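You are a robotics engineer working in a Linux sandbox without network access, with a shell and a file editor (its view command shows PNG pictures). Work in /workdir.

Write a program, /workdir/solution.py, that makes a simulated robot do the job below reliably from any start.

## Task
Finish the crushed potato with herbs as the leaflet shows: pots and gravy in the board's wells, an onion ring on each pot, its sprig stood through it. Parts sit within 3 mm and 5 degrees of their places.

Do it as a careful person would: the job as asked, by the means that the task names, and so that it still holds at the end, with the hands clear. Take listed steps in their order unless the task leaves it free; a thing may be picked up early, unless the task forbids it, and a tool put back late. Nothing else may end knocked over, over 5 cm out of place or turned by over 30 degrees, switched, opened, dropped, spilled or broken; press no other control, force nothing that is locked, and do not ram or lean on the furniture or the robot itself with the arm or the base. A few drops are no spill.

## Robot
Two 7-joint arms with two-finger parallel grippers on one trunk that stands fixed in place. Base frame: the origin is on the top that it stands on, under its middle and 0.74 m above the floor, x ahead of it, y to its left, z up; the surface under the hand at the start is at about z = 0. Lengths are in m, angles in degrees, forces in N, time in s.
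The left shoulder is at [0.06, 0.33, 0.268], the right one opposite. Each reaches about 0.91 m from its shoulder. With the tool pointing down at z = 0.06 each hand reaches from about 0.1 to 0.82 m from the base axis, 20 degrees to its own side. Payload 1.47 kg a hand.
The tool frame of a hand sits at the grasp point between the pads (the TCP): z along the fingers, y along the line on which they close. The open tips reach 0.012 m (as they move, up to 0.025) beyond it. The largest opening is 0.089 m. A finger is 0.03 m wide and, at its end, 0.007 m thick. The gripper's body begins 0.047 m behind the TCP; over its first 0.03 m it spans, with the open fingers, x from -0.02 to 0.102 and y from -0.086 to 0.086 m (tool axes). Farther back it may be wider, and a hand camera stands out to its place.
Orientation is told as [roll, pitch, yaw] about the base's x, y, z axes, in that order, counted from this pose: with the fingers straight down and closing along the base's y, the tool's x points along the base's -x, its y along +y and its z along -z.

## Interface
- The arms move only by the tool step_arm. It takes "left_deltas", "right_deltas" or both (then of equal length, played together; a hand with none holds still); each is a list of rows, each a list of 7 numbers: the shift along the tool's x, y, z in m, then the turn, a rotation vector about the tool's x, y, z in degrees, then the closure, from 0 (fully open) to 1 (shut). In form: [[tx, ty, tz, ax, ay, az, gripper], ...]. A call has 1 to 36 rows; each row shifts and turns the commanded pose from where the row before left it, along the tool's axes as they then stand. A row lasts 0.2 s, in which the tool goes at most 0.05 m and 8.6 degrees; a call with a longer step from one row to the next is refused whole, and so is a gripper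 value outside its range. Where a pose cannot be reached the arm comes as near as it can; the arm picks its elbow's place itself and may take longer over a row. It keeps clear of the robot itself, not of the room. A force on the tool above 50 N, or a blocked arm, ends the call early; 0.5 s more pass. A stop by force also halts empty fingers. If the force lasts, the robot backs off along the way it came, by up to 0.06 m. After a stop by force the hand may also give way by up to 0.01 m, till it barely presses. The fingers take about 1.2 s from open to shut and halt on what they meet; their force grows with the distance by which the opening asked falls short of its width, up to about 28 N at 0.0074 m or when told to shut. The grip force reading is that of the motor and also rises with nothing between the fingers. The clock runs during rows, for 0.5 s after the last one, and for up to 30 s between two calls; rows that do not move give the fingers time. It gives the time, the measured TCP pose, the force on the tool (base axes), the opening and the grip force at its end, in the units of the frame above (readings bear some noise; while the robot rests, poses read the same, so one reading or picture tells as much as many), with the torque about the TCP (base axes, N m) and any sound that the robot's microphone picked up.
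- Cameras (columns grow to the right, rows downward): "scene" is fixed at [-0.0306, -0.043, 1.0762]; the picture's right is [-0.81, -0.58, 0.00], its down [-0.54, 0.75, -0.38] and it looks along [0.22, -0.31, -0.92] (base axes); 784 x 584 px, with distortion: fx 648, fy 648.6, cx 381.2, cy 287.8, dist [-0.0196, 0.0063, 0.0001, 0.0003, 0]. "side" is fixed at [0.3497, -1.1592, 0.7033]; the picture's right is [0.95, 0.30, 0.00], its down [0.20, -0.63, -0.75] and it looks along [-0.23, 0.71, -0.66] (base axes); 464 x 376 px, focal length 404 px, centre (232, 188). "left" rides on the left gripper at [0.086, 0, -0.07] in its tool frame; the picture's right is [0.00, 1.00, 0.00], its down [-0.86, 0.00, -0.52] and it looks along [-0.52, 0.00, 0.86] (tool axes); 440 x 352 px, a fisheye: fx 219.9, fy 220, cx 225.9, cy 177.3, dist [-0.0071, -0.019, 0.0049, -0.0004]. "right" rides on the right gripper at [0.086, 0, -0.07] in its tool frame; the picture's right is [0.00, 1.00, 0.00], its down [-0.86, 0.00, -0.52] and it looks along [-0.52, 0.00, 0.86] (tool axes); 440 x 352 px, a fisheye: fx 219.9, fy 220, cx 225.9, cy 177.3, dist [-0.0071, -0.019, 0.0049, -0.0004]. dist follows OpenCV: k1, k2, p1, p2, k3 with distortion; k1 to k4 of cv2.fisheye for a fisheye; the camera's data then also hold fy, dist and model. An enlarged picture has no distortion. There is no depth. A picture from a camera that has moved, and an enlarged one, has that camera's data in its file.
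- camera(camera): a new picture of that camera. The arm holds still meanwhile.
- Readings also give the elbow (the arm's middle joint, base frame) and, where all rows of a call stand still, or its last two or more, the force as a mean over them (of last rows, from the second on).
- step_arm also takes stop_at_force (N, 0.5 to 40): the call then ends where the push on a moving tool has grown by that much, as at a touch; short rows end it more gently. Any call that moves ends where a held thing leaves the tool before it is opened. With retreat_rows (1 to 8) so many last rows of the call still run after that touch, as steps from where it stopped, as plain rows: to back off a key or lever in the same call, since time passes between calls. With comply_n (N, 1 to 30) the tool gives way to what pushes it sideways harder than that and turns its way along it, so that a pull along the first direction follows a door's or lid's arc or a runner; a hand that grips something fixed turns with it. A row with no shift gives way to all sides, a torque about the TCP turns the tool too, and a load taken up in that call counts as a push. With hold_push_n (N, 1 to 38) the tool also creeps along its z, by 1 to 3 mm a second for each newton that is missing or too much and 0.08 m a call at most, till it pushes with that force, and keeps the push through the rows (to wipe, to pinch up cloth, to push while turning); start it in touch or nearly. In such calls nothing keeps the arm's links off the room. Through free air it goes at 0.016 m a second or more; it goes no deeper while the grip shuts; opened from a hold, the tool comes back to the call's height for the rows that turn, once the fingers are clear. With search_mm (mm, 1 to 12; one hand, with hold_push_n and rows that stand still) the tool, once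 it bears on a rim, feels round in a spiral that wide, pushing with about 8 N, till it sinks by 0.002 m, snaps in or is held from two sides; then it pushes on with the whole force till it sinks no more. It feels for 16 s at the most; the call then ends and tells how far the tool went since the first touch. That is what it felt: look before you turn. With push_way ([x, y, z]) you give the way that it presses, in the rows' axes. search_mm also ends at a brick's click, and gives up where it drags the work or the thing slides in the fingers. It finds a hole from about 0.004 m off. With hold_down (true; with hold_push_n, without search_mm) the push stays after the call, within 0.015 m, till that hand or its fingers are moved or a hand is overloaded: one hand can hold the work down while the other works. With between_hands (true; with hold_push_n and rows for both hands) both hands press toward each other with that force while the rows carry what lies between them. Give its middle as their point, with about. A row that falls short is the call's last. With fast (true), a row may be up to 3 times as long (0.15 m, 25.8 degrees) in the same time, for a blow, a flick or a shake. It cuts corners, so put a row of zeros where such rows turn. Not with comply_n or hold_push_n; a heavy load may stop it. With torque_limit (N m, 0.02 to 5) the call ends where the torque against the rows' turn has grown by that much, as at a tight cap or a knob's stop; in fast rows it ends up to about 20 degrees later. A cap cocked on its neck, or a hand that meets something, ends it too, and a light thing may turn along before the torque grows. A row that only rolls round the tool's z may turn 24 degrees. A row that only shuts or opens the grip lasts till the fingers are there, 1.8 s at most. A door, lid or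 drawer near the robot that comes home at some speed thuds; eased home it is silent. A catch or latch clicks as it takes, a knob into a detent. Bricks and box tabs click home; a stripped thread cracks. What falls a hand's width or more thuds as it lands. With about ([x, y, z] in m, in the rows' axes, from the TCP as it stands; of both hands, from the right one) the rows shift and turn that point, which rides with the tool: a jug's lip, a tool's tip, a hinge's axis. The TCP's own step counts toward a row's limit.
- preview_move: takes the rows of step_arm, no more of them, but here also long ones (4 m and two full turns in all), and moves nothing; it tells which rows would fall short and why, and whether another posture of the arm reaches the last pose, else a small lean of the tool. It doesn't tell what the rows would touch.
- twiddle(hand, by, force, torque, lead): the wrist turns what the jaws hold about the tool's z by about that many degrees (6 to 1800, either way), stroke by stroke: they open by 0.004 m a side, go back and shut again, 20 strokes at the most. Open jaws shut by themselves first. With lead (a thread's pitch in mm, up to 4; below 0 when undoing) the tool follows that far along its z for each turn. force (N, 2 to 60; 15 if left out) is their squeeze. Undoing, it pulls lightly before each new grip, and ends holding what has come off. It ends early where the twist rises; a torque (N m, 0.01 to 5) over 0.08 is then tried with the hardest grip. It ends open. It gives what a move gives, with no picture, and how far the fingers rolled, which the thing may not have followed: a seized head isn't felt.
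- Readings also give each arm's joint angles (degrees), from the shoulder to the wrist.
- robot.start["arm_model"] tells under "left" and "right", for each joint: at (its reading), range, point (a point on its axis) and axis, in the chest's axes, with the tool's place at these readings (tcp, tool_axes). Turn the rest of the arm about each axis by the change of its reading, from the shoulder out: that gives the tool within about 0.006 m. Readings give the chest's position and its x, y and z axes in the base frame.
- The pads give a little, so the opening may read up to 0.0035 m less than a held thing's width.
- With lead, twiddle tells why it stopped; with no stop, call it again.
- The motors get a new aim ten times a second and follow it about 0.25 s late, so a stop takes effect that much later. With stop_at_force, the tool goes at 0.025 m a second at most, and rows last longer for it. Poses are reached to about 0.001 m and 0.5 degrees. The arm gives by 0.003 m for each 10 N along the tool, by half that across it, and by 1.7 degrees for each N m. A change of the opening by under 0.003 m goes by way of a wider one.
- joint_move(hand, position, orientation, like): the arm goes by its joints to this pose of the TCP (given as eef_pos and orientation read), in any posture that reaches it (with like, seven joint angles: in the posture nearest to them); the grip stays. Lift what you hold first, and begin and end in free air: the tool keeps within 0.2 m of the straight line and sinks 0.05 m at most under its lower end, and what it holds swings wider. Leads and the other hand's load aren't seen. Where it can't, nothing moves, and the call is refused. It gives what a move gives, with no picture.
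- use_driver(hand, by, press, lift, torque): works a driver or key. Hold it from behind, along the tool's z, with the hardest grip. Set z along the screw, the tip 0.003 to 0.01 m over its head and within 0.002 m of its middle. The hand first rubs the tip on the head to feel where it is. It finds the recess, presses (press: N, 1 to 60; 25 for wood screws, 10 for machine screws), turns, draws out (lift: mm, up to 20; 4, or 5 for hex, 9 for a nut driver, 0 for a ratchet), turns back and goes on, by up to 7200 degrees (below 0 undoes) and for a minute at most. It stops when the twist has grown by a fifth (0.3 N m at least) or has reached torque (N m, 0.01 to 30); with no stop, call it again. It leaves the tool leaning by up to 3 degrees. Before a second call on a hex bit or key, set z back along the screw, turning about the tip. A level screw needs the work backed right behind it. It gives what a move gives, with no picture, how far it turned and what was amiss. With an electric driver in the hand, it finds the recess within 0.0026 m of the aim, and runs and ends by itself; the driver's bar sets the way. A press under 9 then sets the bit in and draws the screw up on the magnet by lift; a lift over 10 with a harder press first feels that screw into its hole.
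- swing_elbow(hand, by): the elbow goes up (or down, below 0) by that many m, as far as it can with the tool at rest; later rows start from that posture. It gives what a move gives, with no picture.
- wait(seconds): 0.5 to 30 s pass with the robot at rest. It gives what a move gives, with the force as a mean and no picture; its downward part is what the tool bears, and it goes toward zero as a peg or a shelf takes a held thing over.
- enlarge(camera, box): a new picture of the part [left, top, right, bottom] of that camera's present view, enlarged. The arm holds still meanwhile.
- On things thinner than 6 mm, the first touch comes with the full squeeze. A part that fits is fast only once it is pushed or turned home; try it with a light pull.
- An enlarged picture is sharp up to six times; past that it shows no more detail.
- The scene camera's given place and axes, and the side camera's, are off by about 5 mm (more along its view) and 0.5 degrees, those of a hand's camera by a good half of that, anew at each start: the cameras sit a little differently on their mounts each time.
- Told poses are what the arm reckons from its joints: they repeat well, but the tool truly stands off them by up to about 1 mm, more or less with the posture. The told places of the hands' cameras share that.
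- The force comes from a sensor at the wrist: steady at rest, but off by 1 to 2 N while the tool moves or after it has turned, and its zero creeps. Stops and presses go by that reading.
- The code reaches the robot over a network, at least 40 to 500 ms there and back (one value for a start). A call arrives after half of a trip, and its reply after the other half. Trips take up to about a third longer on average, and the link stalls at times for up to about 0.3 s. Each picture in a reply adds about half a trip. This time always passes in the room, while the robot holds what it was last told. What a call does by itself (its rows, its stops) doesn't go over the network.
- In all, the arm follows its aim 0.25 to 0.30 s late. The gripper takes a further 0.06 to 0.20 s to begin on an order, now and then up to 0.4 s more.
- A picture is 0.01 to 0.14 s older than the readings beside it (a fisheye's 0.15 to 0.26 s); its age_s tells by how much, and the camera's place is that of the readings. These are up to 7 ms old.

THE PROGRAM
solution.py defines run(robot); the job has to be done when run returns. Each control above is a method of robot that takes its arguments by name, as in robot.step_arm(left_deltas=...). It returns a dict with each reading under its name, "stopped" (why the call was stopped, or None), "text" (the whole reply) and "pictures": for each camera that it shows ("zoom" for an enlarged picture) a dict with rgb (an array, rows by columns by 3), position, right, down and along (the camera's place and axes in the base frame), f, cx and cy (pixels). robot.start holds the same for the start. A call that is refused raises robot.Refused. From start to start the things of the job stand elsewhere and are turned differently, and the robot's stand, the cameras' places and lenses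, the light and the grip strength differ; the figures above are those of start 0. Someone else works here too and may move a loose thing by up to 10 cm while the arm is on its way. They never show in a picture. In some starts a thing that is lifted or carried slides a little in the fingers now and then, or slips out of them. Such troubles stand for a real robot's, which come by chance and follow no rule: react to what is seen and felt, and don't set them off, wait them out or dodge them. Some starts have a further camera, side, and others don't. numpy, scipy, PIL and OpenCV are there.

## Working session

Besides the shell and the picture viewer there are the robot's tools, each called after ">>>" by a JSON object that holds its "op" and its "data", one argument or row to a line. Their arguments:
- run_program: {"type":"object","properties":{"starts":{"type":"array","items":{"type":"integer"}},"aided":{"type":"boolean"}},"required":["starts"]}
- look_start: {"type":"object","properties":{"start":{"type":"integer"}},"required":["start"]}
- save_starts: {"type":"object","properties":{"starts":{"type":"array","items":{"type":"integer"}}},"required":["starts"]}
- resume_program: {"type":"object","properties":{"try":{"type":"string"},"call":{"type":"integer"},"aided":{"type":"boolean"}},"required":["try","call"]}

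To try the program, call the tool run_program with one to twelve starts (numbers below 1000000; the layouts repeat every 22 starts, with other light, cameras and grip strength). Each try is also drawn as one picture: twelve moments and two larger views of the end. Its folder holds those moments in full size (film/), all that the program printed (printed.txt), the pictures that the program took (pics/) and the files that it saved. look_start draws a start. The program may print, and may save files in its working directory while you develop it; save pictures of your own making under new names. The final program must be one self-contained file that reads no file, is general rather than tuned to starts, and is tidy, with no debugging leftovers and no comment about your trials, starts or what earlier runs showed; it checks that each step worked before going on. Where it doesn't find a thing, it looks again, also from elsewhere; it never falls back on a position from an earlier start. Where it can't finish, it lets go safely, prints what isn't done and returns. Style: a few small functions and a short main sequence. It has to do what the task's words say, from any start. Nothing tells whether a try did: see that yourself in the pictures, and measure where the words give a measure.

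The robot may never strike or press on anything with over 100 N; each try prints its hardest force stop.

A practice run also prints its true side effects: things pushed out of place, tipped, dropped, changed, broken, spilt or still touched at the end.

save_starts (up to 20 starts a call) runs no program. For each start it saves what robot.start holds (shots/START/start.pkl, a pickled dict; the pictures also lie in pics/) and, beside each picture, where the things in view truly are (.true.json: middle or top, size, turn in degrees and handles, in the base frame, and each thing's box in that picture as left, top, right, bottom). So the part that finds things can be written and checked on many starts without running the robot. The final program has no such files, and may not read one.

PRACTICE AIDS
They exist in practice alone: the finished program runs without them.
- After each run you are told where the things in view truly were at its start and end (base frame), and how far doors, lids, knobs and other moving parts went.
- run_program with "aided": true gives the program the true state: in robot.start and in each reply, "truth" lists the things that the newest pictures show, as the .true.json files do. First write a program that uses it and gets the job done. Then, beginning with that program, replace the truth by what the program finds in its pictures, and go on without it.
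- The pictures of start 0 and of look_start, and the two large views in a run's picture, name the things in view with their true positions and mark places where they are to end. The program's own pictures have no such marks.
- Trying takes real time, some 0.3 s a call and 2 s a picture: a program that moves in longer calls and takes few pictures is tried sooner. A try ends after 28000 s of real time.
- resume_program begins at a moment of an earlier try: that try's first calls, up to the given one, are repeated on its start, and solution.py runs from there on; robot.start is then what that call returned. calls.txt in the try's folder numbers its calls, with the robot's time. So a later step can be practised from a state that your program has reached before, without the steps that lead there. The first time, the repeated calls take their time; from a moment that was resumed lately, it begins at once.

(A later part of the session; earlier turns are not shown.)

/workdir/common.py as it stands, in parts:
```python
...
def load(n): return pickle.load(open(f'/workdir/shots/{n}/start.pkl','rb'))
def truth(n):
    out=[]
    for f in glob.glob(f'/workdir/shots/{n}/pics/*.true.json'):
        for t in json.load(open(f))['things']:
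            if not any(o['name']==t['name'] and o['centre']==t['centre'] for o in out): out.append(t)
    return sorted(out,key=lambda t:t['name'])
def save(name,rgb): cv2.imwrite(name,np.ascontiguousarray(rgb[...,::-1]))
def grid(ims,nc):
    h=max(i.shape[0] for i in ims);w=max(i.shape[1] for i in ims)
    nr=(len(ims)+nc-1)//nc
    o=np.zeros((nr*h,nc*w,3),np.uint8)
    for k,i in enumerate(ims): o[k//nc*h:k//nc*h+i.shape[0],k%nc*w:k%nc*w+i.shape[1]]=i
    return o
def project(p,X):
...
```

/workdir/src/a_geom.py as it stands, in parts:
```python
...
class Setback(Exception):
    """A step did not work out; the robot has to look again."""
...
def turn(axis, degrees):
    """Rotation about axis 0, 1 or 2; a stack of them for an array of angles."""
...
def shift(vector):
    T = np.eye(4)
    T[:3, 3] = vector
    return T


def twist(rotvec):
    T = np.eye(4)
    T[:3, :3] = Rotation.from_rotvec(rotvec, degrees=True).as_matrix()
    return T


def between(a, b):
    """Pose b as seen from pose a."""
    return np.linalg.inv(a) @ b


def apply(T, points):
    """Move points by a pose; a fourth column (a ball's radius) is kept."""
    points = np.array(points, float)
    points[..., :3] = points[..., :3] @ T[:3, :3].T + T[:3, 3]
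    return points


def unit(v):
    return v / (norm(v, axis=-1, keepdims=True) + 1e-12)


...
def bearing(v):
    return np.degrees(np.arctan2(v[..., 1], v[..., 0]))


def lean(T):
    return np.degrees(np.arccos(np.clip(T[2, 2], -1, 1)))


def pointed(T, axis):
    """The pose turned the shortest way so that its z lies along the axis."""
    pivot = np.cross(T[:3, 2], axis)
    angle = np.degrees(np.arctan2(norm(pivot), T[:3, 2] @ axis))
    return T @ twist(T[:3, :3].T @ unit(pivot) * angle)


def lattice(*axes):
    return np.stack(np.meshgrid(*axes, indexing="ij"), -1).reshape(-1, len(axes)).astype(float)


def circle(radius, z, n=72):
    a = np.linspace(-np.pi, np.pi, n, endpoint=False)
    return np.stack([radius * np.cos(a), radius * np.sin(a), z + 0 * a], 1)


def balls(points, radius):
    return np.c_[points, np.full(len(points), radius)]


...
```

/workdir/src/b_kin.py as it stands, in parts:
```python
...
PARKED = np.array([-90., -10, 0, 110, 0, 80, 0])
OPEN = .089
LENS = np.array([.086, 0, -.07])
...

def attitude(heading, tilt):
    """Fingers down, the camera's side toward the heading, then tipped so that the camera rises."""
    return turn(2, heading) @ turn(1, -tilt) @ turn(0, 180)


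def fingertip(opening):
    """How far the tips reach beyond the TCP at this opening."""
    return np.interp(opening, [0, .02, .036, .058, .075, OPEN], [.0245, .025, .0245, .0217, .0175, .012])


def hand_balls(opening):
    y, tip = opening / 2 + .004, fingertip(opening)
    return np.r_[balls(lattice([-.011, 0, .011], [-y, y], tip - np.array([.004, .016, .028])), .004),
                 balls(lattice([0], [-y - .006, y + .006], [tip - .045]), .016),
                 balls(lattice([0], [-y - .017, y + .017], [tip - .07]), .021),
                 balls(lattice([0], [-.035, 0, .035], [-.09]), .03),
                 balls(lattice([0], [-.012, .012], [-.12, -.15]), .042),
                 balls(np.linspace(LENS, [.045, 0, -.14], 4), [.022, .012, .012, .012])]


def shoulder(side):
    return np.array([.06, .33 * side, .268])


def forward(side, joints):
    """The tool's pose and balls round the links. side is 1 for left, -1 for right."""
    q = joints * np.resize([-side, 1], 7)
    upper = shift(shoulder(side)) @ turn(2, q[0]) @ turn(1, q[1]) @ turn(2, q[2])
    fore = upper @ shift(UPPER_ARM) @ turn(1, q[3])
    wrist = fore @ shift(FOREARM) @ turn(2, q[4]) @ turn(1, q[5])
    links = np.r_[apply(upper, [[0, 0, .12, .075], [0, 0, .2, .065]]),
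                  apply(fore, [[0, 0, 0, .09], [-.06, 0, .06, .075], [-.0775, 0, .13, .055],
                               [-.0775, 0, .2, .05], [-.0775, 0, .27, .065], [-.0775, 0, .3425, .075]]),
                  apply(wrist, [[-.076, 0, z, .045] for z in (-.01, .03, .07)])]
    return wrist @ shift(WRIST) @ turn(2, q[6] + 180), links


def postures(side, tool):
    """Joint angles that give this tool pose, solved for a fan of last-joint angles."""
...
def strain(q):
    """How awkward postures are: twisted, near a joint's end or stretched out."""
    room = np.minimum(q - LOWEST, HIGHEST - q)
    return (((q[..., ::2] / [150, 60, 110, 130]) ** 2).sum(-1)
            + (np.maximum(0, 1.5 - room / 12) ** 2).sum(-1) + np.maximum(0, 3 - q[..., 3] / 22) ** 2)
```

View /workdir/v/a.png

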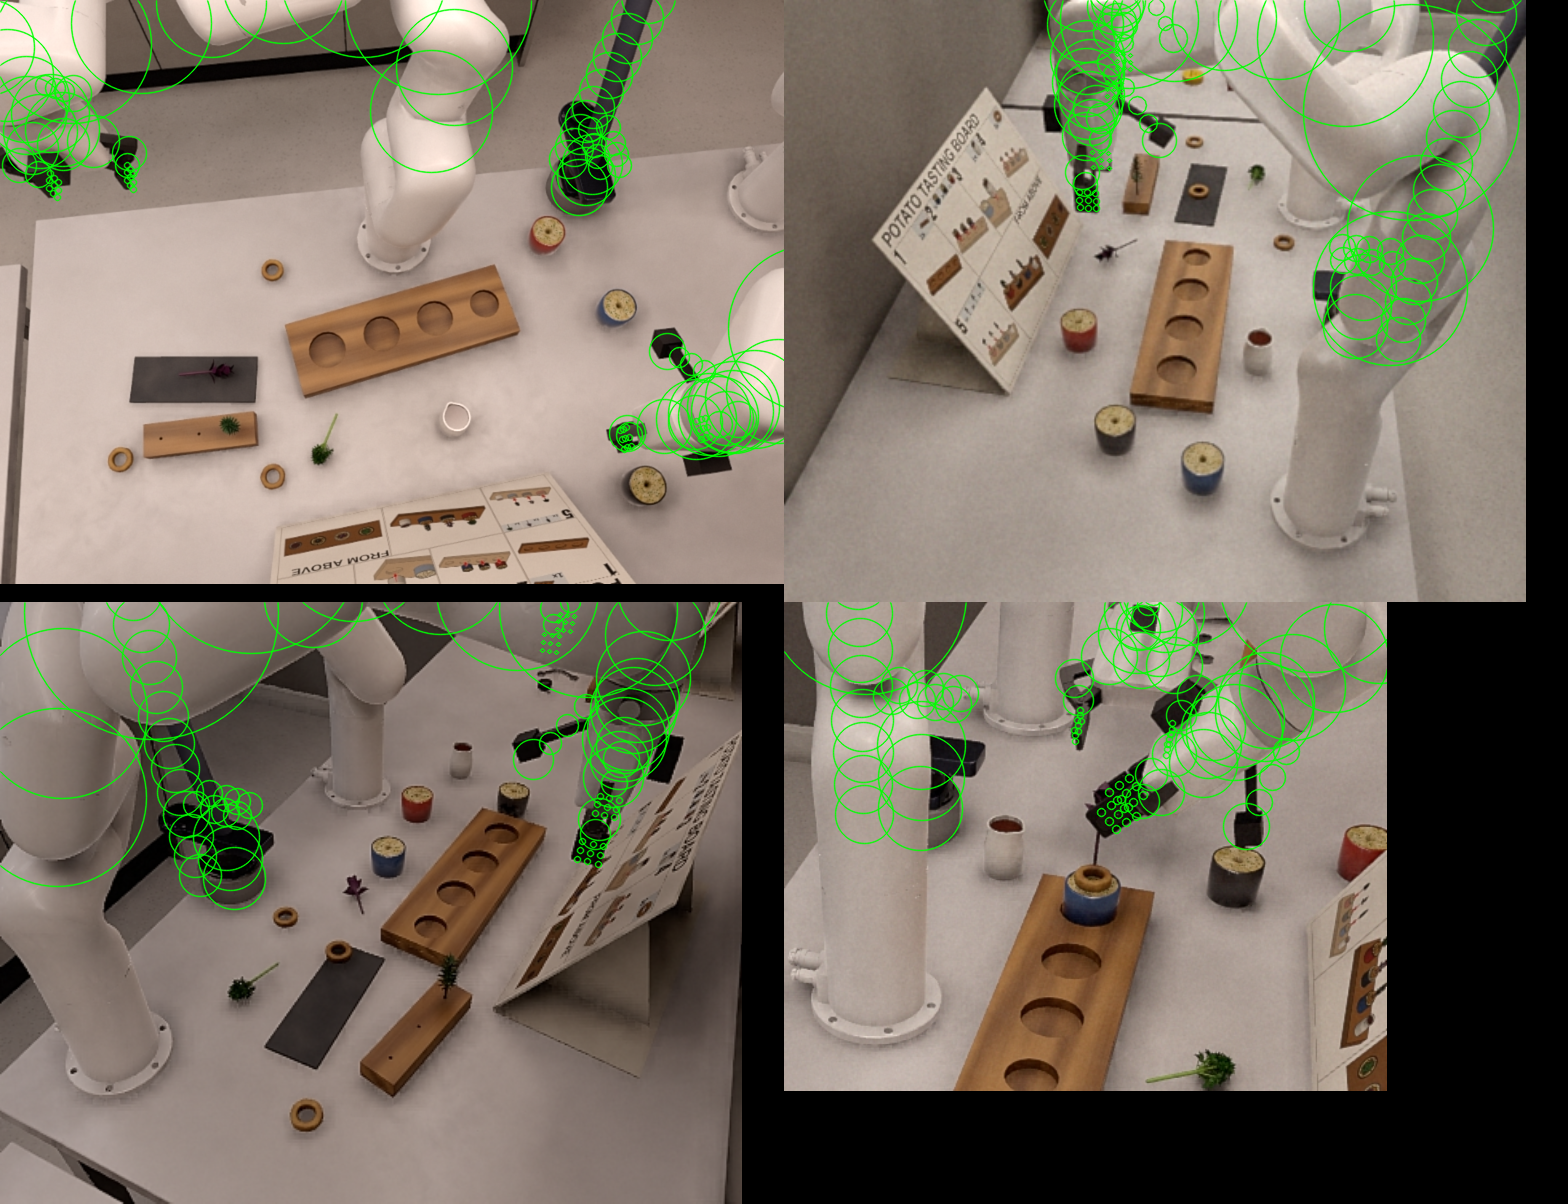

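```bash
cd /workdir; cat > t.py <<'E'
from common import *
np.set_printoptions(precision=4,suppress=True,linewidth=150)
exec(open('src/a_geom.py').read()+open('src/b_kin.py').read())
def hit(p,u,v,y):
    d=p['along']+p['right']*(u-p['cx'])/p['f']+p['down']*(v-p['cy'])/p['f']; return p['position']+d*(y-p['position'][1])/d[1]
s=load(4);p=s['pictures']['side']
print('slab',hit(p,264/1.6,(832-602)/1.6,0))
l=pickle.load(open('runs/007_start0/log.pkl','rb'));print(hit(l[17][1],(981-784)/1.3,(750-602)/1.3,0))
for u,v in ((683,737),(668,781),(650,770)): print('box',hit(p,u/1.6,(v-602)/1.6,s['right_eef_pos'][1]-.02)-s['right_eef_pos'])
print(sorted({(load(n)['pictures'][h]['f'],load(n)['pictures'][h]['cx'],load(n)['pictures'][h]['cy']) for n in range(40) for h in ('left','right')}))
# told camera in tool frame; finger shifts
ims=[];C=[]
for n in range(40):
  s=load(n)
  for h in ('left','right'):
    p=s['pictures'][h]; R=Rotation.from_euler('xyz',s[h+'_orientation'],degrees=True).as_matrix()@np.diag([-1,1,-1])
    C.append(np.r_[R.T@(p['position']-s[h+'_eef_pos']),R.T@p['along']]); ims.append(p['rgb'][195:300,60:390])
print(np.mean(C,0),np.std(C,0))
save('v/a.png',grid([cv2.resize((255*(i/255)**.6).astype('u1'),None,fx=2,fy=2,interpolation=cv2.INTER_CUBIC) for i in ims[:7]+[np.mean(ims,0)]],2))
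E
python3 t.py
```

```text
slab [0.0718 0.     0.1307]
[0.0699 0.     0.1042]
box [ 0.05   -0.02    0.1369]
box [ 0.0507 -0.02    0.0897]
box [ 0.0316 -0.02    0.0972]
[(219.9, 225.9, 177.3)]
[ 0.0863 -0.     -0.0704 -0.5172 -0.0004  0.8559] [0.0008 0.0007 0.0005 0.0008 0.0008 0.0005]
```

View /workdir/v/a.png

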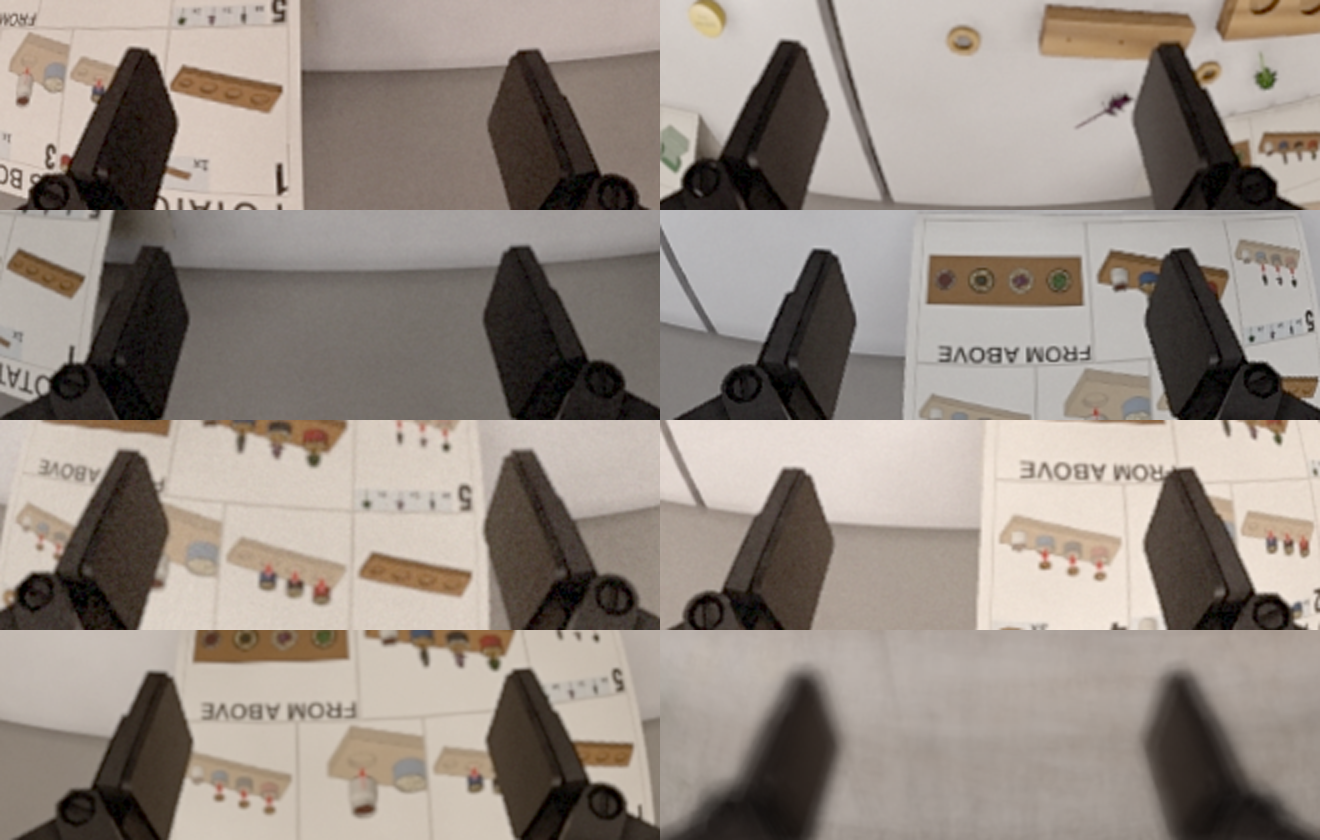

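```bash
cd /workdir; python3 -c "
from common import *
np.set_printoptions(precision=4,suppress=True,linewidth=150)
l=pickle.load(open('runs/007_start0/log.pkl','rb'))
C=np.array([np.r_[R.T@(p['position']-P),R.T@p['along'],R.T@p['right']] for t,p,P,R,_ in l[:15]]);print(C.mean(0));print(C.std(0))
"
```

```text
[ 0.0862 -0.0006 -0.0706 -0.5168  0.0007  0.8561  0.0012  1.     -0.0001]
[0.0006 0.0002 0.0004 0.0009 0.0012 0.0005 0.0005 0.     0.0013]
```

```bash
cd /workdir; python3 -c "
from common import *
from scipy.spatial.transform import Rotation
np.set_printoptions(precision=1,suppress=True,linewidth=150)
l=pickle.load(open('runs/007_start0/log.pkl','rb'))
for t,p,P,R,_ in l[:15]: print(t,R.T@(p['position']-P)*1e3,P*1e3)
for n in (0,5,6,8,20,22,27,28):
  s=load(n);h='right';p=s['pictures'][h]; R=Rotation.from_euler('xyz',s[h+'_orientation'],degrees=True).as_matrix()@np.diag([-1,1,-1]);print(n,R.T@(p['position']-s[h+'_eef_pos'])*1e3)
"
```

```text
above pot [ 86.4  -0.5 -70.4] [257.2 -29.   89.8]
above pot z [ 86.1  -0.8 -70.7] [257.2 -29.   89.8]
x [ 87.1  -0.6 -69.9] [255.3 -29.2  40.4]
held pot [ 86.7  -0.6 -71. ] [255.4 -28.5  99.4]
set [ 86.6  -0.6 -70.6] [ 232.6 -154.3   63.8]
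done [ 86.8  -0.5 -70.3] [ 231.5 -154.8  150. ]
ring [ 85.3  -0.7 -70.3] [ 366.3 -444.3   60.4]
ring held [ 85.7  -0.8 -70.9] [ 364.7 -444.6  146.2]
ring on [ 86.9  -0.7 -70.7] [ 232.3 -155.1  129.7]
sprig [ 86.4  -0.2 -71.2] [ 399.  -564.3   76.4]
sprig z [ 86.3  -0.3 -71.3] [ 399.  -564.3   76.4]
sprig grip [ 86.5  -0.1 -70.9] [ 398.6 -562.9   31.2]
sprig up [ 85.6  -0.7 -70.2] [ 232.2 -154.7  219.9]
hover [ 85.4  -0.9 -70.4] [ 247.4 -155.1  156.8]
hover z [ 85.4  -0.9 -70.4] [ 247.4 -155.1  156.8]
0 [ 86.4   0.6 -70.6]
5 [ 87.4  -0.9 -70.8]
6 [ 87.3   0.7 -71.1]
8 [ 86.   -0.4 -70.4]
20 [ 87.   -0.3 -70.6]
22 [ 85.4   0.3 -71. ]
27 [ 86.2   0.4 -70.8]
28 [ 86.4  -1.1 -70.6]
```

```bash
cd /workdir; python3 - <<'E'
s=open('src/b_kin.py').read()
a=s.index('LENS ='); b=s.index('def attitude')
s=s[:a]+'''MOUNT = shift([.0863, 0, -.0704]) @ turn(1, -31.14) @ turn(2, 90)
WALL_X = .73
TRUNK = np.r_[balls(lattice([0], [0], [.02, .06]), .05),
              balls(lattice([-.03, 0, .03, .055], [-.012, .012], [.105]), .024),
              balls(lattice([-.07], [0], np.arange(0, 1, .04)), .04),
              balls(lattice([.06], [-.33, .33], np.arange(0, .2, .03)), .052),
              balls(lattice([.06], [-.33, .33], [-.025]), .072)]


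'''+s[b:]
s=s.replace('''                 balls(np.linspace(LENS, [.045, 0, -.14], 4), [.022, .012, .012, .012])]''','''                 balls(lattice([-.04], [-.012, .012], [-.102, -.125]), .02),
                 balls(np.linspace(MOUNT[:3, 3] - .006 * Z, [.04, 0, -.125], 4), [.024, .012, .012, .012])]''')
s=s.replace("[[0, 0, .12, .075], [0, 0, .2, .065]]","[[0, 0, 0, .085], [0, 0, .1, .08], [0, 0, .2, .06]]")
open('src/b_kin.py','w').write(s)
E
cat > src/c_things.py <<'E'
# ---------------------------------------------------------------- the things of the job

@dataclass(eq=False)
class Kind:
    """A sort of thing. Its origin is the middle of its foot, its z points up when it stands."""
    body: np.ndarray          # balls that fill it
    edges: np.ndarray = None  # its outline, see curve()
    width: float = 0          # between the pads
    hold: float = 0           # height at which it is held
    below: float = 0          # how far the fingers may reach under that point
    keyed: bool = False       # its turn about z matters


def curve(points, radius=0, side=0):
    """Edge points with their tangent, the radius of the tube round them and its side that shows."""
    n = len(points)
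    return np.c_[points, unit(np.gradient(points, axis=0)), np.full(n, radius), np.full(n, side)]


def slab(length, width, height):
    r = min(height / 2, .008)
    x, y = (np.linspace(r - s / 2, s / 2 - r, int(s / .012)) for s in (length, width))
    return balls(lattice(x, y, [height - r]), r)


def drum(radius, heights, r):
    return balls(np.vstack([circle(radius - r, z, 10) for z in heights]), r)


def sprig(length, stalk, width):
    r = width / 2
    return Kind(np.r_[balls(lattice([0], [0], np.arange(.003, stalk, .006)), .003),
                      balls(lattice([0], [0], np.linspace(stalk + .012, length - .012, 4)), r)],
                None, width, stalk + .017, .012)


WELLS = (-.125, -.035, .055, .14)
BOARD = Kind(slab(.36, .12, .03), keyed=True)
STAND = Kind(slab(.17, .05, .028))
SLATE = Kind(slab(.2, .075, .006))
LEAFLET = Kind(apply(turn(0, 60), balls(lattice(np.linspace(-.21, .21, 18), np.linspace(0, .3, 13), [-.01]), .02)))
POT = Kind(drum(.028, [.01, .023, .036], .009), None, .055, .031, .013)
POURER = Kind(drum(.023, [.01, .03, .05], .009), None, .044, .031, .013, keyed=True)
RING = Kind(drum(.018, [.006], .006), None, .036, .006, .0048)
PARSLEY, BASIL, ROSEMARY = SPRIGS = sprig(.082, .048, .034), sprig(.086, .048, .033), sprig(.103, .06, .023)

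# The leaflet's steps: the part, its kind, what it goes on, and its place there.
STEPS = [("red pot", POT, "board", [WELLS[0], 0, .018]),
         ("black pot", POT, "board", [WELLS[1], 0, .018]),
         ("blue pot", POT, "board", [WELLS[2], 0, .018]),
         ("gravy", POURER, "board", [WELLS[3], 0, .018]),
         ("first ring", RING, "red pot", [0, 0, .045]),
         ("second ring", RING, "black pot", [0, 0, .045]),
         ("third ring", RING, "blue pot", [0, 0, .045]),
         ("parsley", PARSLEY, "red pot", [0, 0, .02]),
         ("basil", BASIL, "black pot", [0, 0, .02]),
         ("rosemary", ROSEMARY, "blue pot", [0, 0, .02])]
KINDS = {"board": BOARD, "stand": STAND, "slate": SLATE, "leaflet": LEAFLET, **{s[0]: s[1] for s in STEPS}}


E
cat > src/f_arm.py <<'E'
# ---------------------------------------------------------------- one arm

class Arm:
    def __init__(self, robot, hand):
        self.robot, self.hand, self.side = robot, hand, 1 if hand == "left" else -1
        self.closure, self.load, self.mount = 0., None, MOUNT
        self.read(robot.start)
        self.offset = (self.tool @ MOUNT)[:3, 3] - robot.camera(camera=hand)["pictures"][hand]["position"]

    def read(self, reply):
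        """Keep the readings of a reply and tell why the call stopped, if it did."""
        roll, pitch, yaw = reply[self.hand + "_orientation"]
        self.tool = shift(reply[self.hand + "_eef_pos"]) @ turn(2, yaw) @ turn(1, pitch) @ turn(0, roll) @ turn(1, 180)
        self.joints = np.array(reply[self.hand + "_joint angles"])
        self.opening = reply[self.hand + "_grip_width"]
        return reply["stopped"]

    def play(self, rows, **options):
        for i in range(0, len(rows), 36):
            deltas = [[*map(float, row), self.closure] for row in rows[i:i + 36]]
            stopped = self.read(self.robot.step_arm(**{self.hand + "_deltas": deltas}, **options))
            if stopped:
                return stopped

    def glide(self, goal, touch=None):
        """Go in a straight line; with touch (N), slowly and only until something is met."""
        step = between(self.tool, goal)
        spin = Rotation.from_matrix(step[:3, :3]).as_rotvec(degrees=True)
        n = int(max(norm(step[:3, 3]) / (.003 if touch else .02), norm(spin) / 5)) + 1
        rows = [np.r_[step[:3, 3] @ twist(spin * i / n)[:3, :3], spin] / n for i in range(n)]
        return self.play(rows, **({"stop_at_force": touch} if touch else {}))

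    def rise(self, height):
        self.glide(shift(height * Z) @ self.tool)

    def grip(self, opening):
        self.closure = float(1 - opening / OPEN)
        self.play(np.zeros((2, 6)))

    def swing(self, joints):
        goal = forward(self.side, joints)[0]
        angles = Rotation.from_matrix((goal @ turn(1, 180))[:3, :3]).as_euler("xyz", degrees=True)
        stopped = self.read(self.robot.joint_move(hand=self.hand, position=goal[:3, 3].tolist(),
                                                  orientation=angles.tolist(), like=joints.tolist()))
        if stopped:
            raise Setback(stopped)

    def shape(self, joints=None, opening=None):
        """The tool's pose and balls round the fingers, the hand, its load and the links, in this order."""
        tool, links = forward(self.side, self.joints if joints is None else joints)
        hand = hand_balls(self.opening if opening is None else opening)
        return tool, np.r_[apply(tool, hand if self.load is None else np.r_[hand, self.load]), links]

    def view(self, points=None):
        """A picture from the hand's camera, enlarged round the points if any are given."""
        picture = self.robot.start["pictures"][self.hand]
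        if points is None:
            picture = self.robot.camera(camera=self.hand)["pictures"][self.hand]
        else:
            size = np.array(picture["rgb"].shape[1::-1])
            pixels = View(picture, self.tool @ self.mount).project(points)
            corners = np.clip(pixels.min(0) - 18, 0, size - 30), np.clip(pixels.max(0) + 18, 30, size)
            picture = self.robot.enlarge(camera=self.hand, box=np.ravel(corners).astype(int).tolist())["pictures"]["zoom"]
        told = shift(picture["position"] + self.offset)
        told[:3, :3] = np.c_[picture["right"], picture["down"], picture["along"]]
        return View(picture, told @ between(MOUNT, self.mount))


E
cat > src/g_plan.py <<'E'
# ---------------------------------------------------------------- planning

HOVER = .07
FINGER_BALLS, LINK_BALLS = 18, 12


class Cell:
    """The two arms, and the pose of every thing as last seen."""

    def __init__(self, robot):
        self.robot, self.arms, self.poses = robot, [Arm(robot, "left"), Arm(robot, "right")], {}

    def other(self, arm):
        return self.arms[arm is self.arms[0]]

    def bodies(self, *but):
        return np.vstack([TRUNK] + [apply(T, KINDS[n].body) for n, T in self.poses.items() if n not in but])

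    def obstacles(self, arm, *but, parked=False):
        return np.r_[self.bodies(*but), self.other(arm).shape(PARKED if parked else None)[1]]


def clearance(shape, obstacles):
    """Room between an arm's balls and the obstacles, the table, the wall and its own upper arm."""
    hand, upper, fore = np.split(shape, [-LINK_BALLS, 3 - LINK_BALLS])
    moving = np.r_[hand, fore]
    return min(gap(moving, obstacles), gap(hand, upper) + .03,
               (moving[:, 2] - moving[:, 3]).min(), WALL_X - (moving[:, 0] + moving[:, 3]).max())


def reach(arm, tool, opening, obstacles, room=.005):
    """The cost and joint angles of the easiest posture that is clear at this tool pose."""
    q = postures(arm.side, tool)
    for joints in q[np.argsort(strain(q))[:2]]:
        fingers, rest = np.split(arm.shape(joints, opening)[1], [FINGER_BALLS])
        near, far = gap(fingers, obstacles), clearance(rest, obstacles)
        if near > room - .004 and far > room and (fingers[:, 2] - fingers[:, 3]).min() > 0:
            return strain(joints) + 300 * max(0, .006 - near) + 2500 * max(0, .03 - far) ** 2, joints
    return np.inf, None


def reach_down(arm, tool, opening, obstacles):
    """The cost of coming straight down to this tool pose, and the posture from which to begin."""
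    cost, low = reach(arm, tool, opening, obstacles)
    q = postures(arm.side, shift(HOVER * Z) @ tool) if cost < np.inf else []
    if not len(q):
        return np.inf, None
    extra = (norm(q - low, axis=1) / 70) ** 2 + strain(q) / 4
    high = q[extra.argmin()]
    return cost + extra.min() if clearance(arm.shape(high, opening)[1], obstacles) > .004 else np.inf, high


def route(arm, goal, obstacles, level):
    """Postures that lead clear of everything to the goal; with level, without tipping the load."""
    (first, a), (last, b) = arm.shape(), arm.shape(goal)
    room = [min(.03, clearance(s, obstacles) - .003) for s in (a, b)]
    nodes = [arm.joints, goal]

    def cost(i, j):
        span = abs(nodes[i] - nodes[j]).max()
        for q in np.linspace(nodes[i], nodes[j], int(span / 3) + 2):
            tool, shape = arm.shape(q)
            need = min(.03, *(r + abs(q - end).max() / 1500 for r, end in zip(room, nodes)))
            if clearance(shape, obstacles) < need or level and tool[2, :3] @ first[2, :3] < np.cos(np.radians(level)):
                return 0
        return 25 + span + 400 * max(arm.shape(nodes[k])[0][2, 3] for k in (i, j))

    if cost(0, 1):
        return [goal]
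    for lift in (0, .05, .12, .24):
        for share, pull in lattice([0, .5, 1], [0, .6]):
            q = (1 - share) * nodes[0] + share * goal
            tool = arm.shape(q)[0]
            out = (tool[:3, 3] - shoulder(arm.side)) * [1, 1, 0]
            tool[2, 3] = (1 - share) * first[2, 3] + share * last[2, 3] + lift
            options = postures(arm.side, shift(pull * (.32 * unit(out) - out)) @ tool)
            if len(options) and (lift or pull or share == .5):
                nodes.append(options[norm(options - q, axis=1).argmin()])
        costs = np.array([[cost(i, j) if i < j else 0 for j in range(len(nodes))] for i in range(len(nodes))])
        total, came_from = shortest_path(costs, directed=False, indices=1, return_predecessors=True)
        if total[0] < np.inf:
            path = [came_from[0]]
            while path[-1] != 1:
                path.append(came_from[path[-1]])
            return [nodes[i] for i in path]
    raise Setback(f"no clear way for the {arm.hand} arm")


def travel(cell, arm, goal, *but, level=None):
    if abs(goal - arm.joints).max() < 3:
        return
    for stop in route(arm, goal, cell.obstacles(arm, *but), level):
        legs = int(abs(stop - arm.joints)[:6].max() / 70) + 1
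        for joints in np.linspace(arm.joints, stop, legs + 1)[1:]:
            arm.swing(joints)


def park(cell, arm):
    if norm(arm.tool[:3, 3] - arm.shape(PARKED)[0][:3, 3]) > .02:
        travel(cell, arm, PARKED)


def grasps(kind, pose):
    """Tool poses in the part's frame that hold it as it lies, each with a penalty."""
    lying = lean(pose) > 35
    rolls = bearing(pose[2]) + np.array([0, 180]) if lying else np.arange(0, 360, 15)
    for roll, tilt in lattice(rolls, np.arange(-90, 91, 7.5) if lying else [0, -10, 10, -20, 20, -30, 30, -45]):
        grasp = shift(kind.hold * Z) @ attitude(roll, tilt)
        up = (pose @ grasp)[2]
        pitch = np.arctan2(up[0], -up[2])
        if abs(pitch) > np.radians(25 if kind is RING else 62):
            continue
        low_side = -1 if pitch > 0 else 1
        inward = -low_side * .015 * max(0, 1 - abs(pitch) / .6)
        corner = np.array([.015 * low_side, 0, fingertip(kind.width)])
        contact = corner + apply(turn(1, -np.degrees(pitch)), [inward, 0, -kind.below])
        penalty = ((abs(tilt) - 45) / 35) ** 2 if lying else (tilt / (12 if kind is RING else 30)) ** 2
        yield tilt, penalty, grasp @ shift(-contact)


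@dataclass
class Move:
    """How to bring a part to a pose: the arm, its grasp, and the postures above both ends."""
    cost: float = np.inf
    arm: Arm = None
    grasp: np.ndarray = None
    pick: np.ndarray = None
    place: np.ndarray = None
    goal: np.ndarray = None


def plan(cell, name, pose, goal, base=None):
    """The cheapest way for one arm to take the part from the pose to the goal."""
    kind, best = KINDS[name], Move()
    opening = kind.width + .022
    free = not kind.keyed and lean(goal) < 35
    for arm in cell.arms:
        here, there = (cell.obstacles(arm, name, *but, parked=True) for but in (
            [base] * (kind is RING and norm(pose[:3, 3] - goal[:3, 3]) < .03).item() if kind is RING else [], [base] * (kind is RING)))
        known = {}
        for tilt, penalty, grasp in sorted(grasps(kind, pose), key=lambda g: g[1]):
            if penalty >= best.cost:
                break
            cost, pick = reach_down(arm, pose @ grasp, opening, here)
            if cost + penalty >= best.cost:
                continue
            if not free or tilt not in known:
                known[tilt] = min((reach_down(arm, goal @ spin @ grasp, opening, there)
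                                   for spin in turn(2, np.arange(0, 360 if free else 1, 15))), key=lambda r: r[0])
            if cost + penalty + known[tilt][0] < best.cost:
                best = Move(cost + penalty + known[tilt][0], arm, grasp, pick, known[tilt][1], goal)
    return best


E
cat > devtruth.py <<'E'
TN={'tasting board':'board','herb stand':'stand','garnish slate':'slate','leaflet':'leaflet','red potato pot':'red pot','black potato pot':'black pot','blue potato pot':'blue pot','gravy pourer':'gravy','parsley sprig':'parsley','purple basil sprig':'basil','rosemary sprig':'rosemary','onion ring':'ring'}
def true_pose(t):
    T=shift(t['centre'])@turn(2,t['yaw'])
    n=TN[t['name']]
    if n=='leaflet': return T@shift([0,-.095,-.133])
    if t['tilt']>60: T=T@turn(0,t['tilt'])
    return T@shift([0,0,-t['size'][2]/2])
def true_poses(ts):
    out={};rings=['first ring','second ring','third ring']
    for t in ts:
        if t['name'] in TN:
            n=TN[t['name']]
            if n=='leaflet' and (abs(t['centre'][1])>.5): continue
            out[rings.pop(0) if n=='ring' else n]=true_pose(t)
    return out
E
cat > offline.py <<'E'
from common import *
import time,sys
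np.set_printoptions(precision=3,suppress=True,linewidth=170)
exec(''.join(open(f).read() for f in sorted(glob.glob('/workdir/src/*.py')))+open('/workdir/devtruth.py').read())
class Fake:
    def __init__(s,n): s.start=load(n)
    def camera(s,camera): return s.start
def fake_cell(n):
    c=Cell(Fake(n)); c.poses=true_poses(truth(n))
    if n+22<40:
        for k,v in true_poses(truth(n+22)).items(): c.poses.setdefault(k,v)
    return c
E
cat > t.py <<'E'
from offline import *
for n in range(int(sys.argv[1]),22,2):
    c=fake_cell(n);o=[];t0=time.time()
    for name,kind,base,at in STEPS:
        goal=c.poses[base]@shift(at)
        if name in c.poses:
            m=plan(c,name,c.poses[name],goal,base)
            o.append('%s%.1f/%d'%(m.arm.hand[0],m.cost,np.degrees(np.arctan2(m.grasp[2,0],-m.grasp[2,2])).round()) if m.arm else 'NONE')
        else: o.append('?')
        c.poses[name]=goal
    print(n,*o,'%.0fs'%(time.time()-t0),flush=True)
E
export OMP_NUM_THREADS=1; python3 t.py 0 & python3 t.py 1; wait
```

```text
1 l0.8/-10 l0.5/0 l0.6/10 r2.1/-10 r0.6/0 r1.4/-10 r1.5/-10 r2.2/60 r2.9/-68 r0.7/-20 8s
0 l0.4/0 l0.5/0 l0.7/10 r3.9/-45 r1.4/0 r1.7/-10 r2.1/-10 r4.5/75 r1.6/-75 r0.7/-20 10s
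3 r1.4/20 l0.4/0 r0.4/0 l0.6/-10 l3.9/-20 l0.4/0 r0.5/0 l7.8/90 l1.8/-68 r0.4/0 7s
2 r0.4/0 l0.5/0 r0.7/10 r0.9/-10 l2.6/-10 r0.8/0 l1.6/10 r1.5/53 l1.7/-68 r0.3/0 12s
5 r1.7/-20 l0.9/10 l0.6/0 r1.5/-20 r1.2/-10 r2.0/-10 r3.3/-10 r3.8/75 r2.8/-60 r0.7/-20 11s
4 r0.8/10 l0.4/0 r0.5/0 l1.3/-20 l0.8/0 l0.4/0 l2.5/-10 l6.0/90 r0.9/60 l0.3/0 7s
7 l0.7/-10 l0.5/-10 r0.6/0 l1.0/-10 r1.0/0 l1.8/-10 l2.5/10 l1.0/-68 NONE l0.4/0 9s
6 l0.7/10 r1.1/-20 r0.5/-10 r1.3/-10 r2.6/-10 r2.2/-10 r0.8/0 r3.0/60 r2.1/-38 r0.4/-10 9s
9 l1.9/-30 l0.9/-20 l0.4/0 l0.7/-10 l0.7/0 l0.5/0 l0.4/0 r1.4/60 NONE l0.4/0 5s
8 r0.7/-10 r0.4/-10 r0.7/-20 r2.7/-30 r0.3/0 r0.7/0 r1.1/-10 r2.2/60 r3.1/-75 r0.7/-10 7s
11 l0.6/-10 r1.8/-20 r0.9/10 l1.1/-10 r0.9/0 l0.9/0 l0.8/0 r0.7/60 r0.8/60 l0.4/0 8s
10 l0.5/-10 l0.4/-10 r0.7/10 l3.1/-30 l4.4/-20 r8.5/-20 l0.8/0 r1.6/60 r0.8/-38 l0.3/0 7s
13 l0.4/-10 r0.6/0 l0.4/0 l1.0/-10 r1.6/-10 l2.2/-10 l3.7/-20 NONE r0.6/60 l0.4/0 6s
12 r0.4/0 r1.5/-20 l0.8/0 r1.1/-10 r3.2/-10 r0.5/0 r1.5/-10 NONE r1.4/60 r0.3/0 7s
15 l0.3/-10 l1.0/-10 r0.7/10 l0.8/0 r0.6/0 l0.7/0 r0.9/0 l2.1/-68 r2.3/-45 r0.3/0 7s
14 r0.4/0 l0.4/0 l0.9/0 r1.2/-20 r0.4/0 l0.8/0 r1.3/-10 r2.2/60 r2.4/60 r0.4/-10 8s
17 l0.6/-10 l0.5/0 r0.5/0 r2.0/-20 r0.5/0 r2.4/-10 l1.7/10 r1.1/60 l2.4/-68 r0.4/0 7s
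16 r0.4/0 r0.3/0 r1.3/-20 l0.5/0 r3.9/10 r0.3/0 r2.7/-10 r1.3/60 r1.8/-53 r0.2/0 7s
19 l0.3/0 r0.7/-10 l0.4/-10 r0.9/-10 l2.6/-10 l0.4/0 r0.4/0 r6.1/-75 r1.3/60 r0.3/0 6s
18 l0.7/-10 l0.4/0 r0.5/0 r1.5/20 l1.8/-10 l0.5/0 l1.0/0 r1.7/60 r2.5/60 l0.5/0 8s
21 l1.2/-20 l0.6/-10 l0.4/-10 l0.7/-10 r0.6/0 l1.2/0 l0.7/0 l3.0/-30 r1.8/-38 l0.4/-10 7s
20 l0.7/0 l1.4/-10 r0.8/-20 r0.8/-10 r1.4/-10 r1.7/-10 r1.3/-10 r1.4/-68 r2.9/60 r0.4/-10 7s
```

```bash
cd /workdir; cat > src/d_view.py <<'E'
# ---------------------------------------------------------------- pictures

class View:
    """A picture, the camera's pose, and balls for whatever may stand in the line of sight."""

    def __init__(self, picture, pose):
        self.picture, self.pose, self.eye, self.screen = picture, pose, pose[:3, 3], TRUNK

    def project(self, points):
        p, d = self.picture, (points - self.eye) @ self.pose[:3, :3]
        if p.get("model") == "fisheye":
            angle = np.minimum(np.arctan2(norm(d[..., :2], axis=-1, keepdims=True), d[..., 2:]), 1.6)
            flat = unit(d[..., :2]) * angle * np.polyval([*p["dist"][::-1], 1], angle ** 2)
        else:
            flat = d[..., :2] / np.maximum(d[..., 2:], 1e-3)
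        return flat * [p["f"], p.get("fy", p["f"])] + [p["cx"], p["cy"]]


def hidden(eye, points, screen):
    """Which points have one of the balls between them and the eye."""
    to_ball = screen[:, :3] - eye
    along = unit(points - eye) @ to_ball.T
    miss = (to_ball ** 2).sum(1) - along ** 2
    return ((miss < screen[:, 3] ** 2) & (along > .04) & (along < norm(points - eye, axis=1)[:, None] - .004)).any(1)


E
python3 - <<'E'
s=open('src/g_plan.py').read()
a=s.index("        here, there = ("); b=s.index("        known = {}")
s=s[:a]+"        obstacles = cell.obstacles(arm, name, base if kind is RING else None, parked=True)\n"+s[b:]
s=s.replace("opening, here)","opening, obstacles)").replace("opening, there)","opening, obstacles)")
s+='''def stopover(cell, name, goal, base):
    """A move to a free spot on the table from which the goal is easy to reach, and the cost of both."""
    kind, pose, bodies = KINDS[name], cell.poses[name], cell.bodies(name)
    board = cell.poses["board"]
    spots = lattice(np.arange(.14, .5, .03), board[1, 3] + np.arange(-.42, .43, .03), [.03])
    spots = spots[apply(np.linalg.inv(cell.poses["leaflet"]), spots)[:, 1] < 0]
    room = (cdist(spots, bodies[:, :3]) - bodies[:, 3]).min(1)
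    rests = [turn(2, bearing(goal[:, 0]))]
    if kind in SPRIGS:
        rests = shift(kind.width / 2 * Z) @ turn(2, np.arange(0, 360, 60)) @ turn(1, 90) @ shift(-kind.hold * Z)
    best, least = Move(), np.inf
    for _ in range(5):
        spot = spots[np.argmax(np.minimum(room, .1) - .08 * norm(spots - pose[:3, 3], axis=1) - (room < .05))]
        room[norm(spots - spot, axis=1) < .15] = -1
        for rest in shift(spot * [1, 1, 0]) @ np.array(rests):
            if gap(apply(rest, kind.body), bodies) > .02:
                onward = plan(cell, name, rest, goal, base).cost
                if kind in SPRIGS:
                    rest = rest @ turn(2, bearing(rest[2]) - bearing(pose[2]))
                move = plan(cell, name, pose, rest) if onward < least else Move()
                if move.cost + onward < least:
                    best, least = move, move.cost + onward
    return best, least


def choose_move(cell, name, goal, base):
    direct = plan(cell, name, cell.poses[name], goal, base)
    detour, cost = stopover(cell, name, goal, base) if direct.cost > 4 else (None, np.inf)
    if min(direct.cost, cost) == np.inf:
        raise Setback("no way to take hold of it")
    return detour if cost + 1 < direct.cost else direct


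def viewpoint(cell, arm, point, dislike, but):
    """A clear posture from which the camera sees the point; dislike rates the direction to the camera."""
    aims = [(0, -.12, .19), (0, -.12, .27), (-.7, -.15, .23), (.7, -.15, .23), (0, -.5, .23),
            (-.7, -.15, .34), (.7, -.15, .34), (0, -.5, .34)]
    options = []
    for heading, tilt in lattice(np.arange(0, 360, 20), [-40, -20, 0, 20, 45]):
        for right, down, distance in aims:
            lens = attitude(heading, tilt) @ MOUNT
            sight = lens[:3, :3] @ unit(np.array([right, down, 1]))
            tool = shift(point - distance * sight - lens[:3, 3]) @ attitude(heading, tilt)
            options.append((dislike(-sight) + 12 * distance, tool))
    obstacles, screen = cell.obstacles(arm), cell.obstacles(arm, *but)
    least, best = np.inf, None
    for penalty, tool in sorted(options, key=lambda o: o[0]):
        if penalty > least:
            break
        cost, joints = reach(arm, tool, arm.opening, obstacles, room=.025)
        if cost < np.inf:
            cost += penalty + abs(joints - arm.joints)[:6].max() / 100
            cost += 10 * hidden((tool @ MOUNT)[:3, 3], point + circle(.012, 0, 8), screen).mean()
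            if cost < least:
                least, best = cost, joints
    if best is None:
        raise Setback("no place to look from")
    return best


'''
open('src/g_plan.py','w').write(s)
E
cat > src/h_job.py <<'E'
# ---------------------------------------------------------------- looking

def snap(cell, arm, *names):
    """An enlarged view of these things from where the arm stands."""
    bodies = np.vstack([apply(cell.poses[n], KINDS[n].body) for n in names])
    view = arm.view(np.vstack([bodies[:, :3] + bodies[:, 3:] * d for d in np.r_[np.eye(3), -np.eye(3)]]))
    view.screen = np.r_[arm.shape()[1][:FINGER_BALLS + 4], cell.other(arm).shape()[1]]
    return view


def look(cell, arm, names, slant, before=None):
    """View things at a slant from above, and well to the side of an earlier view."""
    kind, pose = KINDS[names[0]], cell.poses[names[0]]
    point = apply(pose, (.03 if kind in SPRIGS else kind.hold) * Z)

    def dislike(direction):
        cost = ((np.degrees(np.arccos(direction[2])) - slant) / 14) ** 2
        if before:
            a, b = (unit(np.cross(pose[:3, 2], d)) for d in (direction, before.eye - point))
            cost += 5 * (a @ b) ** 4
        return cost

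    travel(cell, arm, viewpoint(cell, arm, point, dislike, [*names, *(n for n in KINDS if KINDS[n] is RING)]))
    return snap(cell, arm, *names)


def two_views(cell, arm, *names):
    park(cell, cell.other(arm))
    slant = 58 if KINDS[names[0]] in SPRIGS and lean(cell.poses[names[0]]) < 35 else 26
    first = look(cell, arm, names, slant)
    return [first, look(cell, arm, names, slant, first)]


def overview(cell, offset):
    """Wide views of the whole top, each arm going over its own half."""
    views = []
    for arm in cell.arms:
        park(cell, cell.other(arm))
        arm.grip(OPEN)
        for x, y, heading in [(.22, .66, 60), (.34, .45, 0), (.34, .2, 0), (.25, .04, -45)]:
            tool = shift([x + offset, arm.side * (y + offset), .29]) @ attitude(arm.side * heading, 10)
            q = postures(arm.side, tool)
            travel(cell, arm, q[strain(q).argmin()])
            views.append((arm, arm.view()))
            views[-1][1].screen = np.r_[TRUNK, arm.shape()[1], cell.other(arm).shape()[1]]
    return views


# ---------------------------------------------------------------- handling

def holds(arm, kind):
    return abs(arm.opening - kind.width) < .007


def pick(cell, name, move):
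    arm, kind = move.arm, KINDS[name]
    park(cell, cell.other(arm))
    arm.grip(kind.width + .022)
    travel(cell, arm, move.pick)
    recheck(cell, name, [snap(cell, arm, name)])
    tool = cell.poses[name] @ move.grasp
    if arm.glide(tool, touch=3.5):
        if arm.tool[2, 3] > tool[2, 3] + .003:
            raise Setback("the fingers met something on the way down")
        arm.rise(.003)
    recheck(cell, name, [snap(cell, arm, name)])
    arm.grip(0)
    if holds(arm, kind):
        arm.load = apply(np.linalg.inv(move.grasp), kind.body)
        arm.rise(HOVER)
    if not holds(arm, kind):
        raise Setback("it is not in the fingers")


def put(cell, name, move, base, at):
    arm, kind = move.arm, KINDS[name]
    travel(cell, arm, move.place, name, level=None if kind in SPRIGS else 12 + lean(cell.poses[name]))
    if not holds(arm, kind):
        raise Setback("it slipped out of the fingers")
    cell.poses[name] = arm.tool @ np.linalg.inv(move.grasp)
    arm.load = None
    goal = move.goal
    if base:
        sight_in_hand(cell, arm, name, base)
        goal = cell.poses[base] @ shift(at)
    if not kind.keyed:
        goal = shift(goal[:3, 3] - cell.poses[name][:3, 3]) @ pointed(cell.poses[name], goal[:3, 2])
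    tool = goal @ between(cell.poses[name], arm.tool)
    for height in (.04, .03) if kind in SPRIGS else (.022, .016):
        arm.glide(shift(height * Z) @ tool)
    arm.glide(shift(-.004 * Z) @ tool, touch=3.5)
    if arm.tool[2, 3] > tool[2, 3] + .005:
        print("  high", name, arm.tool[2, 3] - tool[2, 3])
    cell.poses[name] = goal
    arm.grip(kind.width + .018)
    arm.rise(HOVER)


E
cat > dev_aided.py <<'E'
import pickle,traceback
np.set_printoptions(precision=4,suppress=True,linewidth=200)
LOG=[];TRUE={};STATE={}
class Spy:
    def __init__(s,r): s.r=r;s.start=r.start;s.Refused=r.Refused;s.note(r.start)
    def note(s,r):
        if 'clock' in r: STATE['t']=r['clock']
        for n in {t['name'] for t in r.get('truth',[])}:
            new=[t for t in r['truth'] if t['name']==n]
            if n=='onion ring' and len(new)<3: new+= sorted(TRUE.get(n,[]),key=lambda o:-min(norm(np.subtract(o['centre'],t['centre'])) for t in new))[:3-len(new)]
            TRUE[n]=new
    def __getattr__(s,k):
        def f(**kw):
            try: r=getattr(s.r,k)(**kw)
            except s.Refused as e: print('REFUSED',k,e,{a:np.round(b,3) if a!='hand' and a!='camera' else b for a,b in kw.items()}); raise
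            s.note(r)
            if k=='joint_move':
                d=abs(np.array(r[kw['hand']+'_joint angles'])-kw['like']).max()
                if d>15: print('  posture differs',np.round(kw['like']),np.round(r[kw['hand']+'_joint angles']))
            if r['stopped'] and 'as was asked' not in r['stopped']: print('  STOP',r['clock'],r['stopped'])
            for a in r:
                if 'sound' in a or 'heard' in a: print('  SOUND',r['clock'],r[a])
            return r
        return f
def alltrue(): return [t for v in TRUE.values() for t in v]
def truly(cell,name):
    key='ring' if 'ring' in name else name
    return min((t for t in alltrue() if TN.get(t['name'])==key),key=lambda t:norm(t['centre']-cell.poses[name][:3,3]))
def dump(tag,cell,names,views,**k):
    LOG.append(dict(tag=tag,t=STATE['t'],names=names,poses=dict(cell.poses),truth=alltrue(),views=[(v.picture,v.pose,v.screen) for v in views],tools=[a.tool for a in cell.arms],mounts=[a.mount for a in cell.arms],**k))
def from_truth(cell,name):
    t=truly(cell,name)
    if t['tilt']>60 and t['tilt']<120 or KINDS[name].keyed: cell.poses[name]=true_pose(t)
    else:
        T=cell.poses[name].copy();T[:3,3]=t['centre']-T[:3,2]*t['size'][2]/2;cell.poses[name]=T
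def recheck(cell,name,views):
    dump('recheck',cell,[name],views);old=cell.poses[name];from_truth(cell,name)
    if norm(old[:3,3]-cell.poses[name][:3,3])>.005: raise Setback('moved')
def sight_in_hand(cell,arm,name,base):
    views=[snap(cell,arm,name),snap(cell,arm,base)]
    if KINDS[name] in SPRIGS: views.append(look(cell,cell.other(arm),[name,base],55,views[0]))
    dump('hand',cell,[name,base],views,hand=arm.hand);old=cell.poses[name];from_truth(cell,name);from_truth(cell,base)
    print('  in hand',np.round(1e3*(cell.poses[name][:3,3]-old[:3,3])@arm.tool[:3,:3],1),truly(cell,name)['tilt'],arm.opening)
_view=Arm.view
def _v(self,points=None):
    v=_view(self,points);v.picture['hand']=self.hand;return v
Arm.view=_v
def main(robot):
    cell=Cell(robot)
    views=overview(cell,0);dump('survey',cell,[],[v for a,v in views])
    cell.poses=true_poses(alltrue())
    for name,kind,base,at in STEPS:
        for k in range(4):
            move=None
            try:
                from_truth(cell,name);goal=cell.poses[base]@shift(at)
                move=choose_move(cell,name,goal,base)
                print(STATE['t'],name,move.arm.hand,round(move.cost,1),'direct' if move.goal is goal else 'stopover')
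                dump('inspect',cell,[name],two_views(cell,move.arm,name))
                pick(cell,name,move)
                put(cell,name,move,base if move.goal is goal else None,at)
                if move.goal is goal:
                    dump('verify',cell,[name,base],two_views(cell,move.arm,*[name,base][:1+(base!='board')]))
                    from_truth(cell,name);print('  off',np.round(1e3*(cell.poses[name][:3,3]-goal[:3,3]),1),truly(cell,name)['tilt']);break
            except (Setback,robot.Refused) as e:
                print('  setback',STATE['t'],e,{k:v for k,v in truly(cell,name).items() if k in('centre','tilt')})
                if move: move.arm.grip(kind.width+.022);move.arm.load=None;move.arm.rise(.07)
def run(robot):
    try: main(Spy(robot))
    except Exception: print(traceback.format_exc())
    pickle.dump(LOG,open('log.pkl','wb'));print(' '*2100)
E
cat src/*.py devtruth.py dev_aided.py > solution.py; cat > t.py <<'E'
from offline import *
for n in map(int,sys.argv[1:]):
    c=fake_cell(n);o=[];t0=time.time()
    for name,kind,base,at in STEPS:
        goal=c.poses[base]@shift(at)
        if kind in (PARSLEY,BASIL):
            m=plan(c,name,c.poses[name],goal,base)
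            if m.cost>4:
                d,cost=stopover(c,name,goal,base); print(n,name,m.cost,d.cost,cost,c.poses[name][:3,3],None if d.goal is None else d.goal[:3,3],time.time()-t0)
        c.poses[name]=goal
E
export OMP_NUM_THREADS=1; python3 t.py 0 3 4 7 & python3 t.py 9 12 13 19; wait
```

```text
9 basil inf inf inf [ 0.295 -0.131  0.016] None 16.251206159591675
12 parsley inf 6.567022466367014 7.277048162374698 [-0.015 -0.484  0.017] [ 0.317 -0.403  0.017] 17.752245903015137
13 parsley inf inf inf [ 0.46  -0.158  0.017] None 15.211209774017334
19 parsley 6.149388699375198 4.9405923416305235 5.659899698997975 [ 0.221 -0.497  0.017] [ 0.378 -0.305  0.017] 12.148189783096313
0 parsley 4.514718100473517 2.2329143926351955 2.8544499710280906 [ 0.328 -0.381  0.017] [ 0.382 -0.066  0.017] 15.026273012161255
3 parsley 7.799340080045326 3.676779729696907 4.04630851896954 [ 0.464 -0.144  0.017] [ 0.502 -0.216  0.017] 18.87800669670105
4 parsley 6.019019096265074 4.316930211259301 5.203225953195757 [ 0.165 -0.128  0.017] [ 0.075 -0.144  0.017] 16.442296504974365
7 basil inf inf inf [ 0.447 -0.083  0.016] None 15.398208618164062
```

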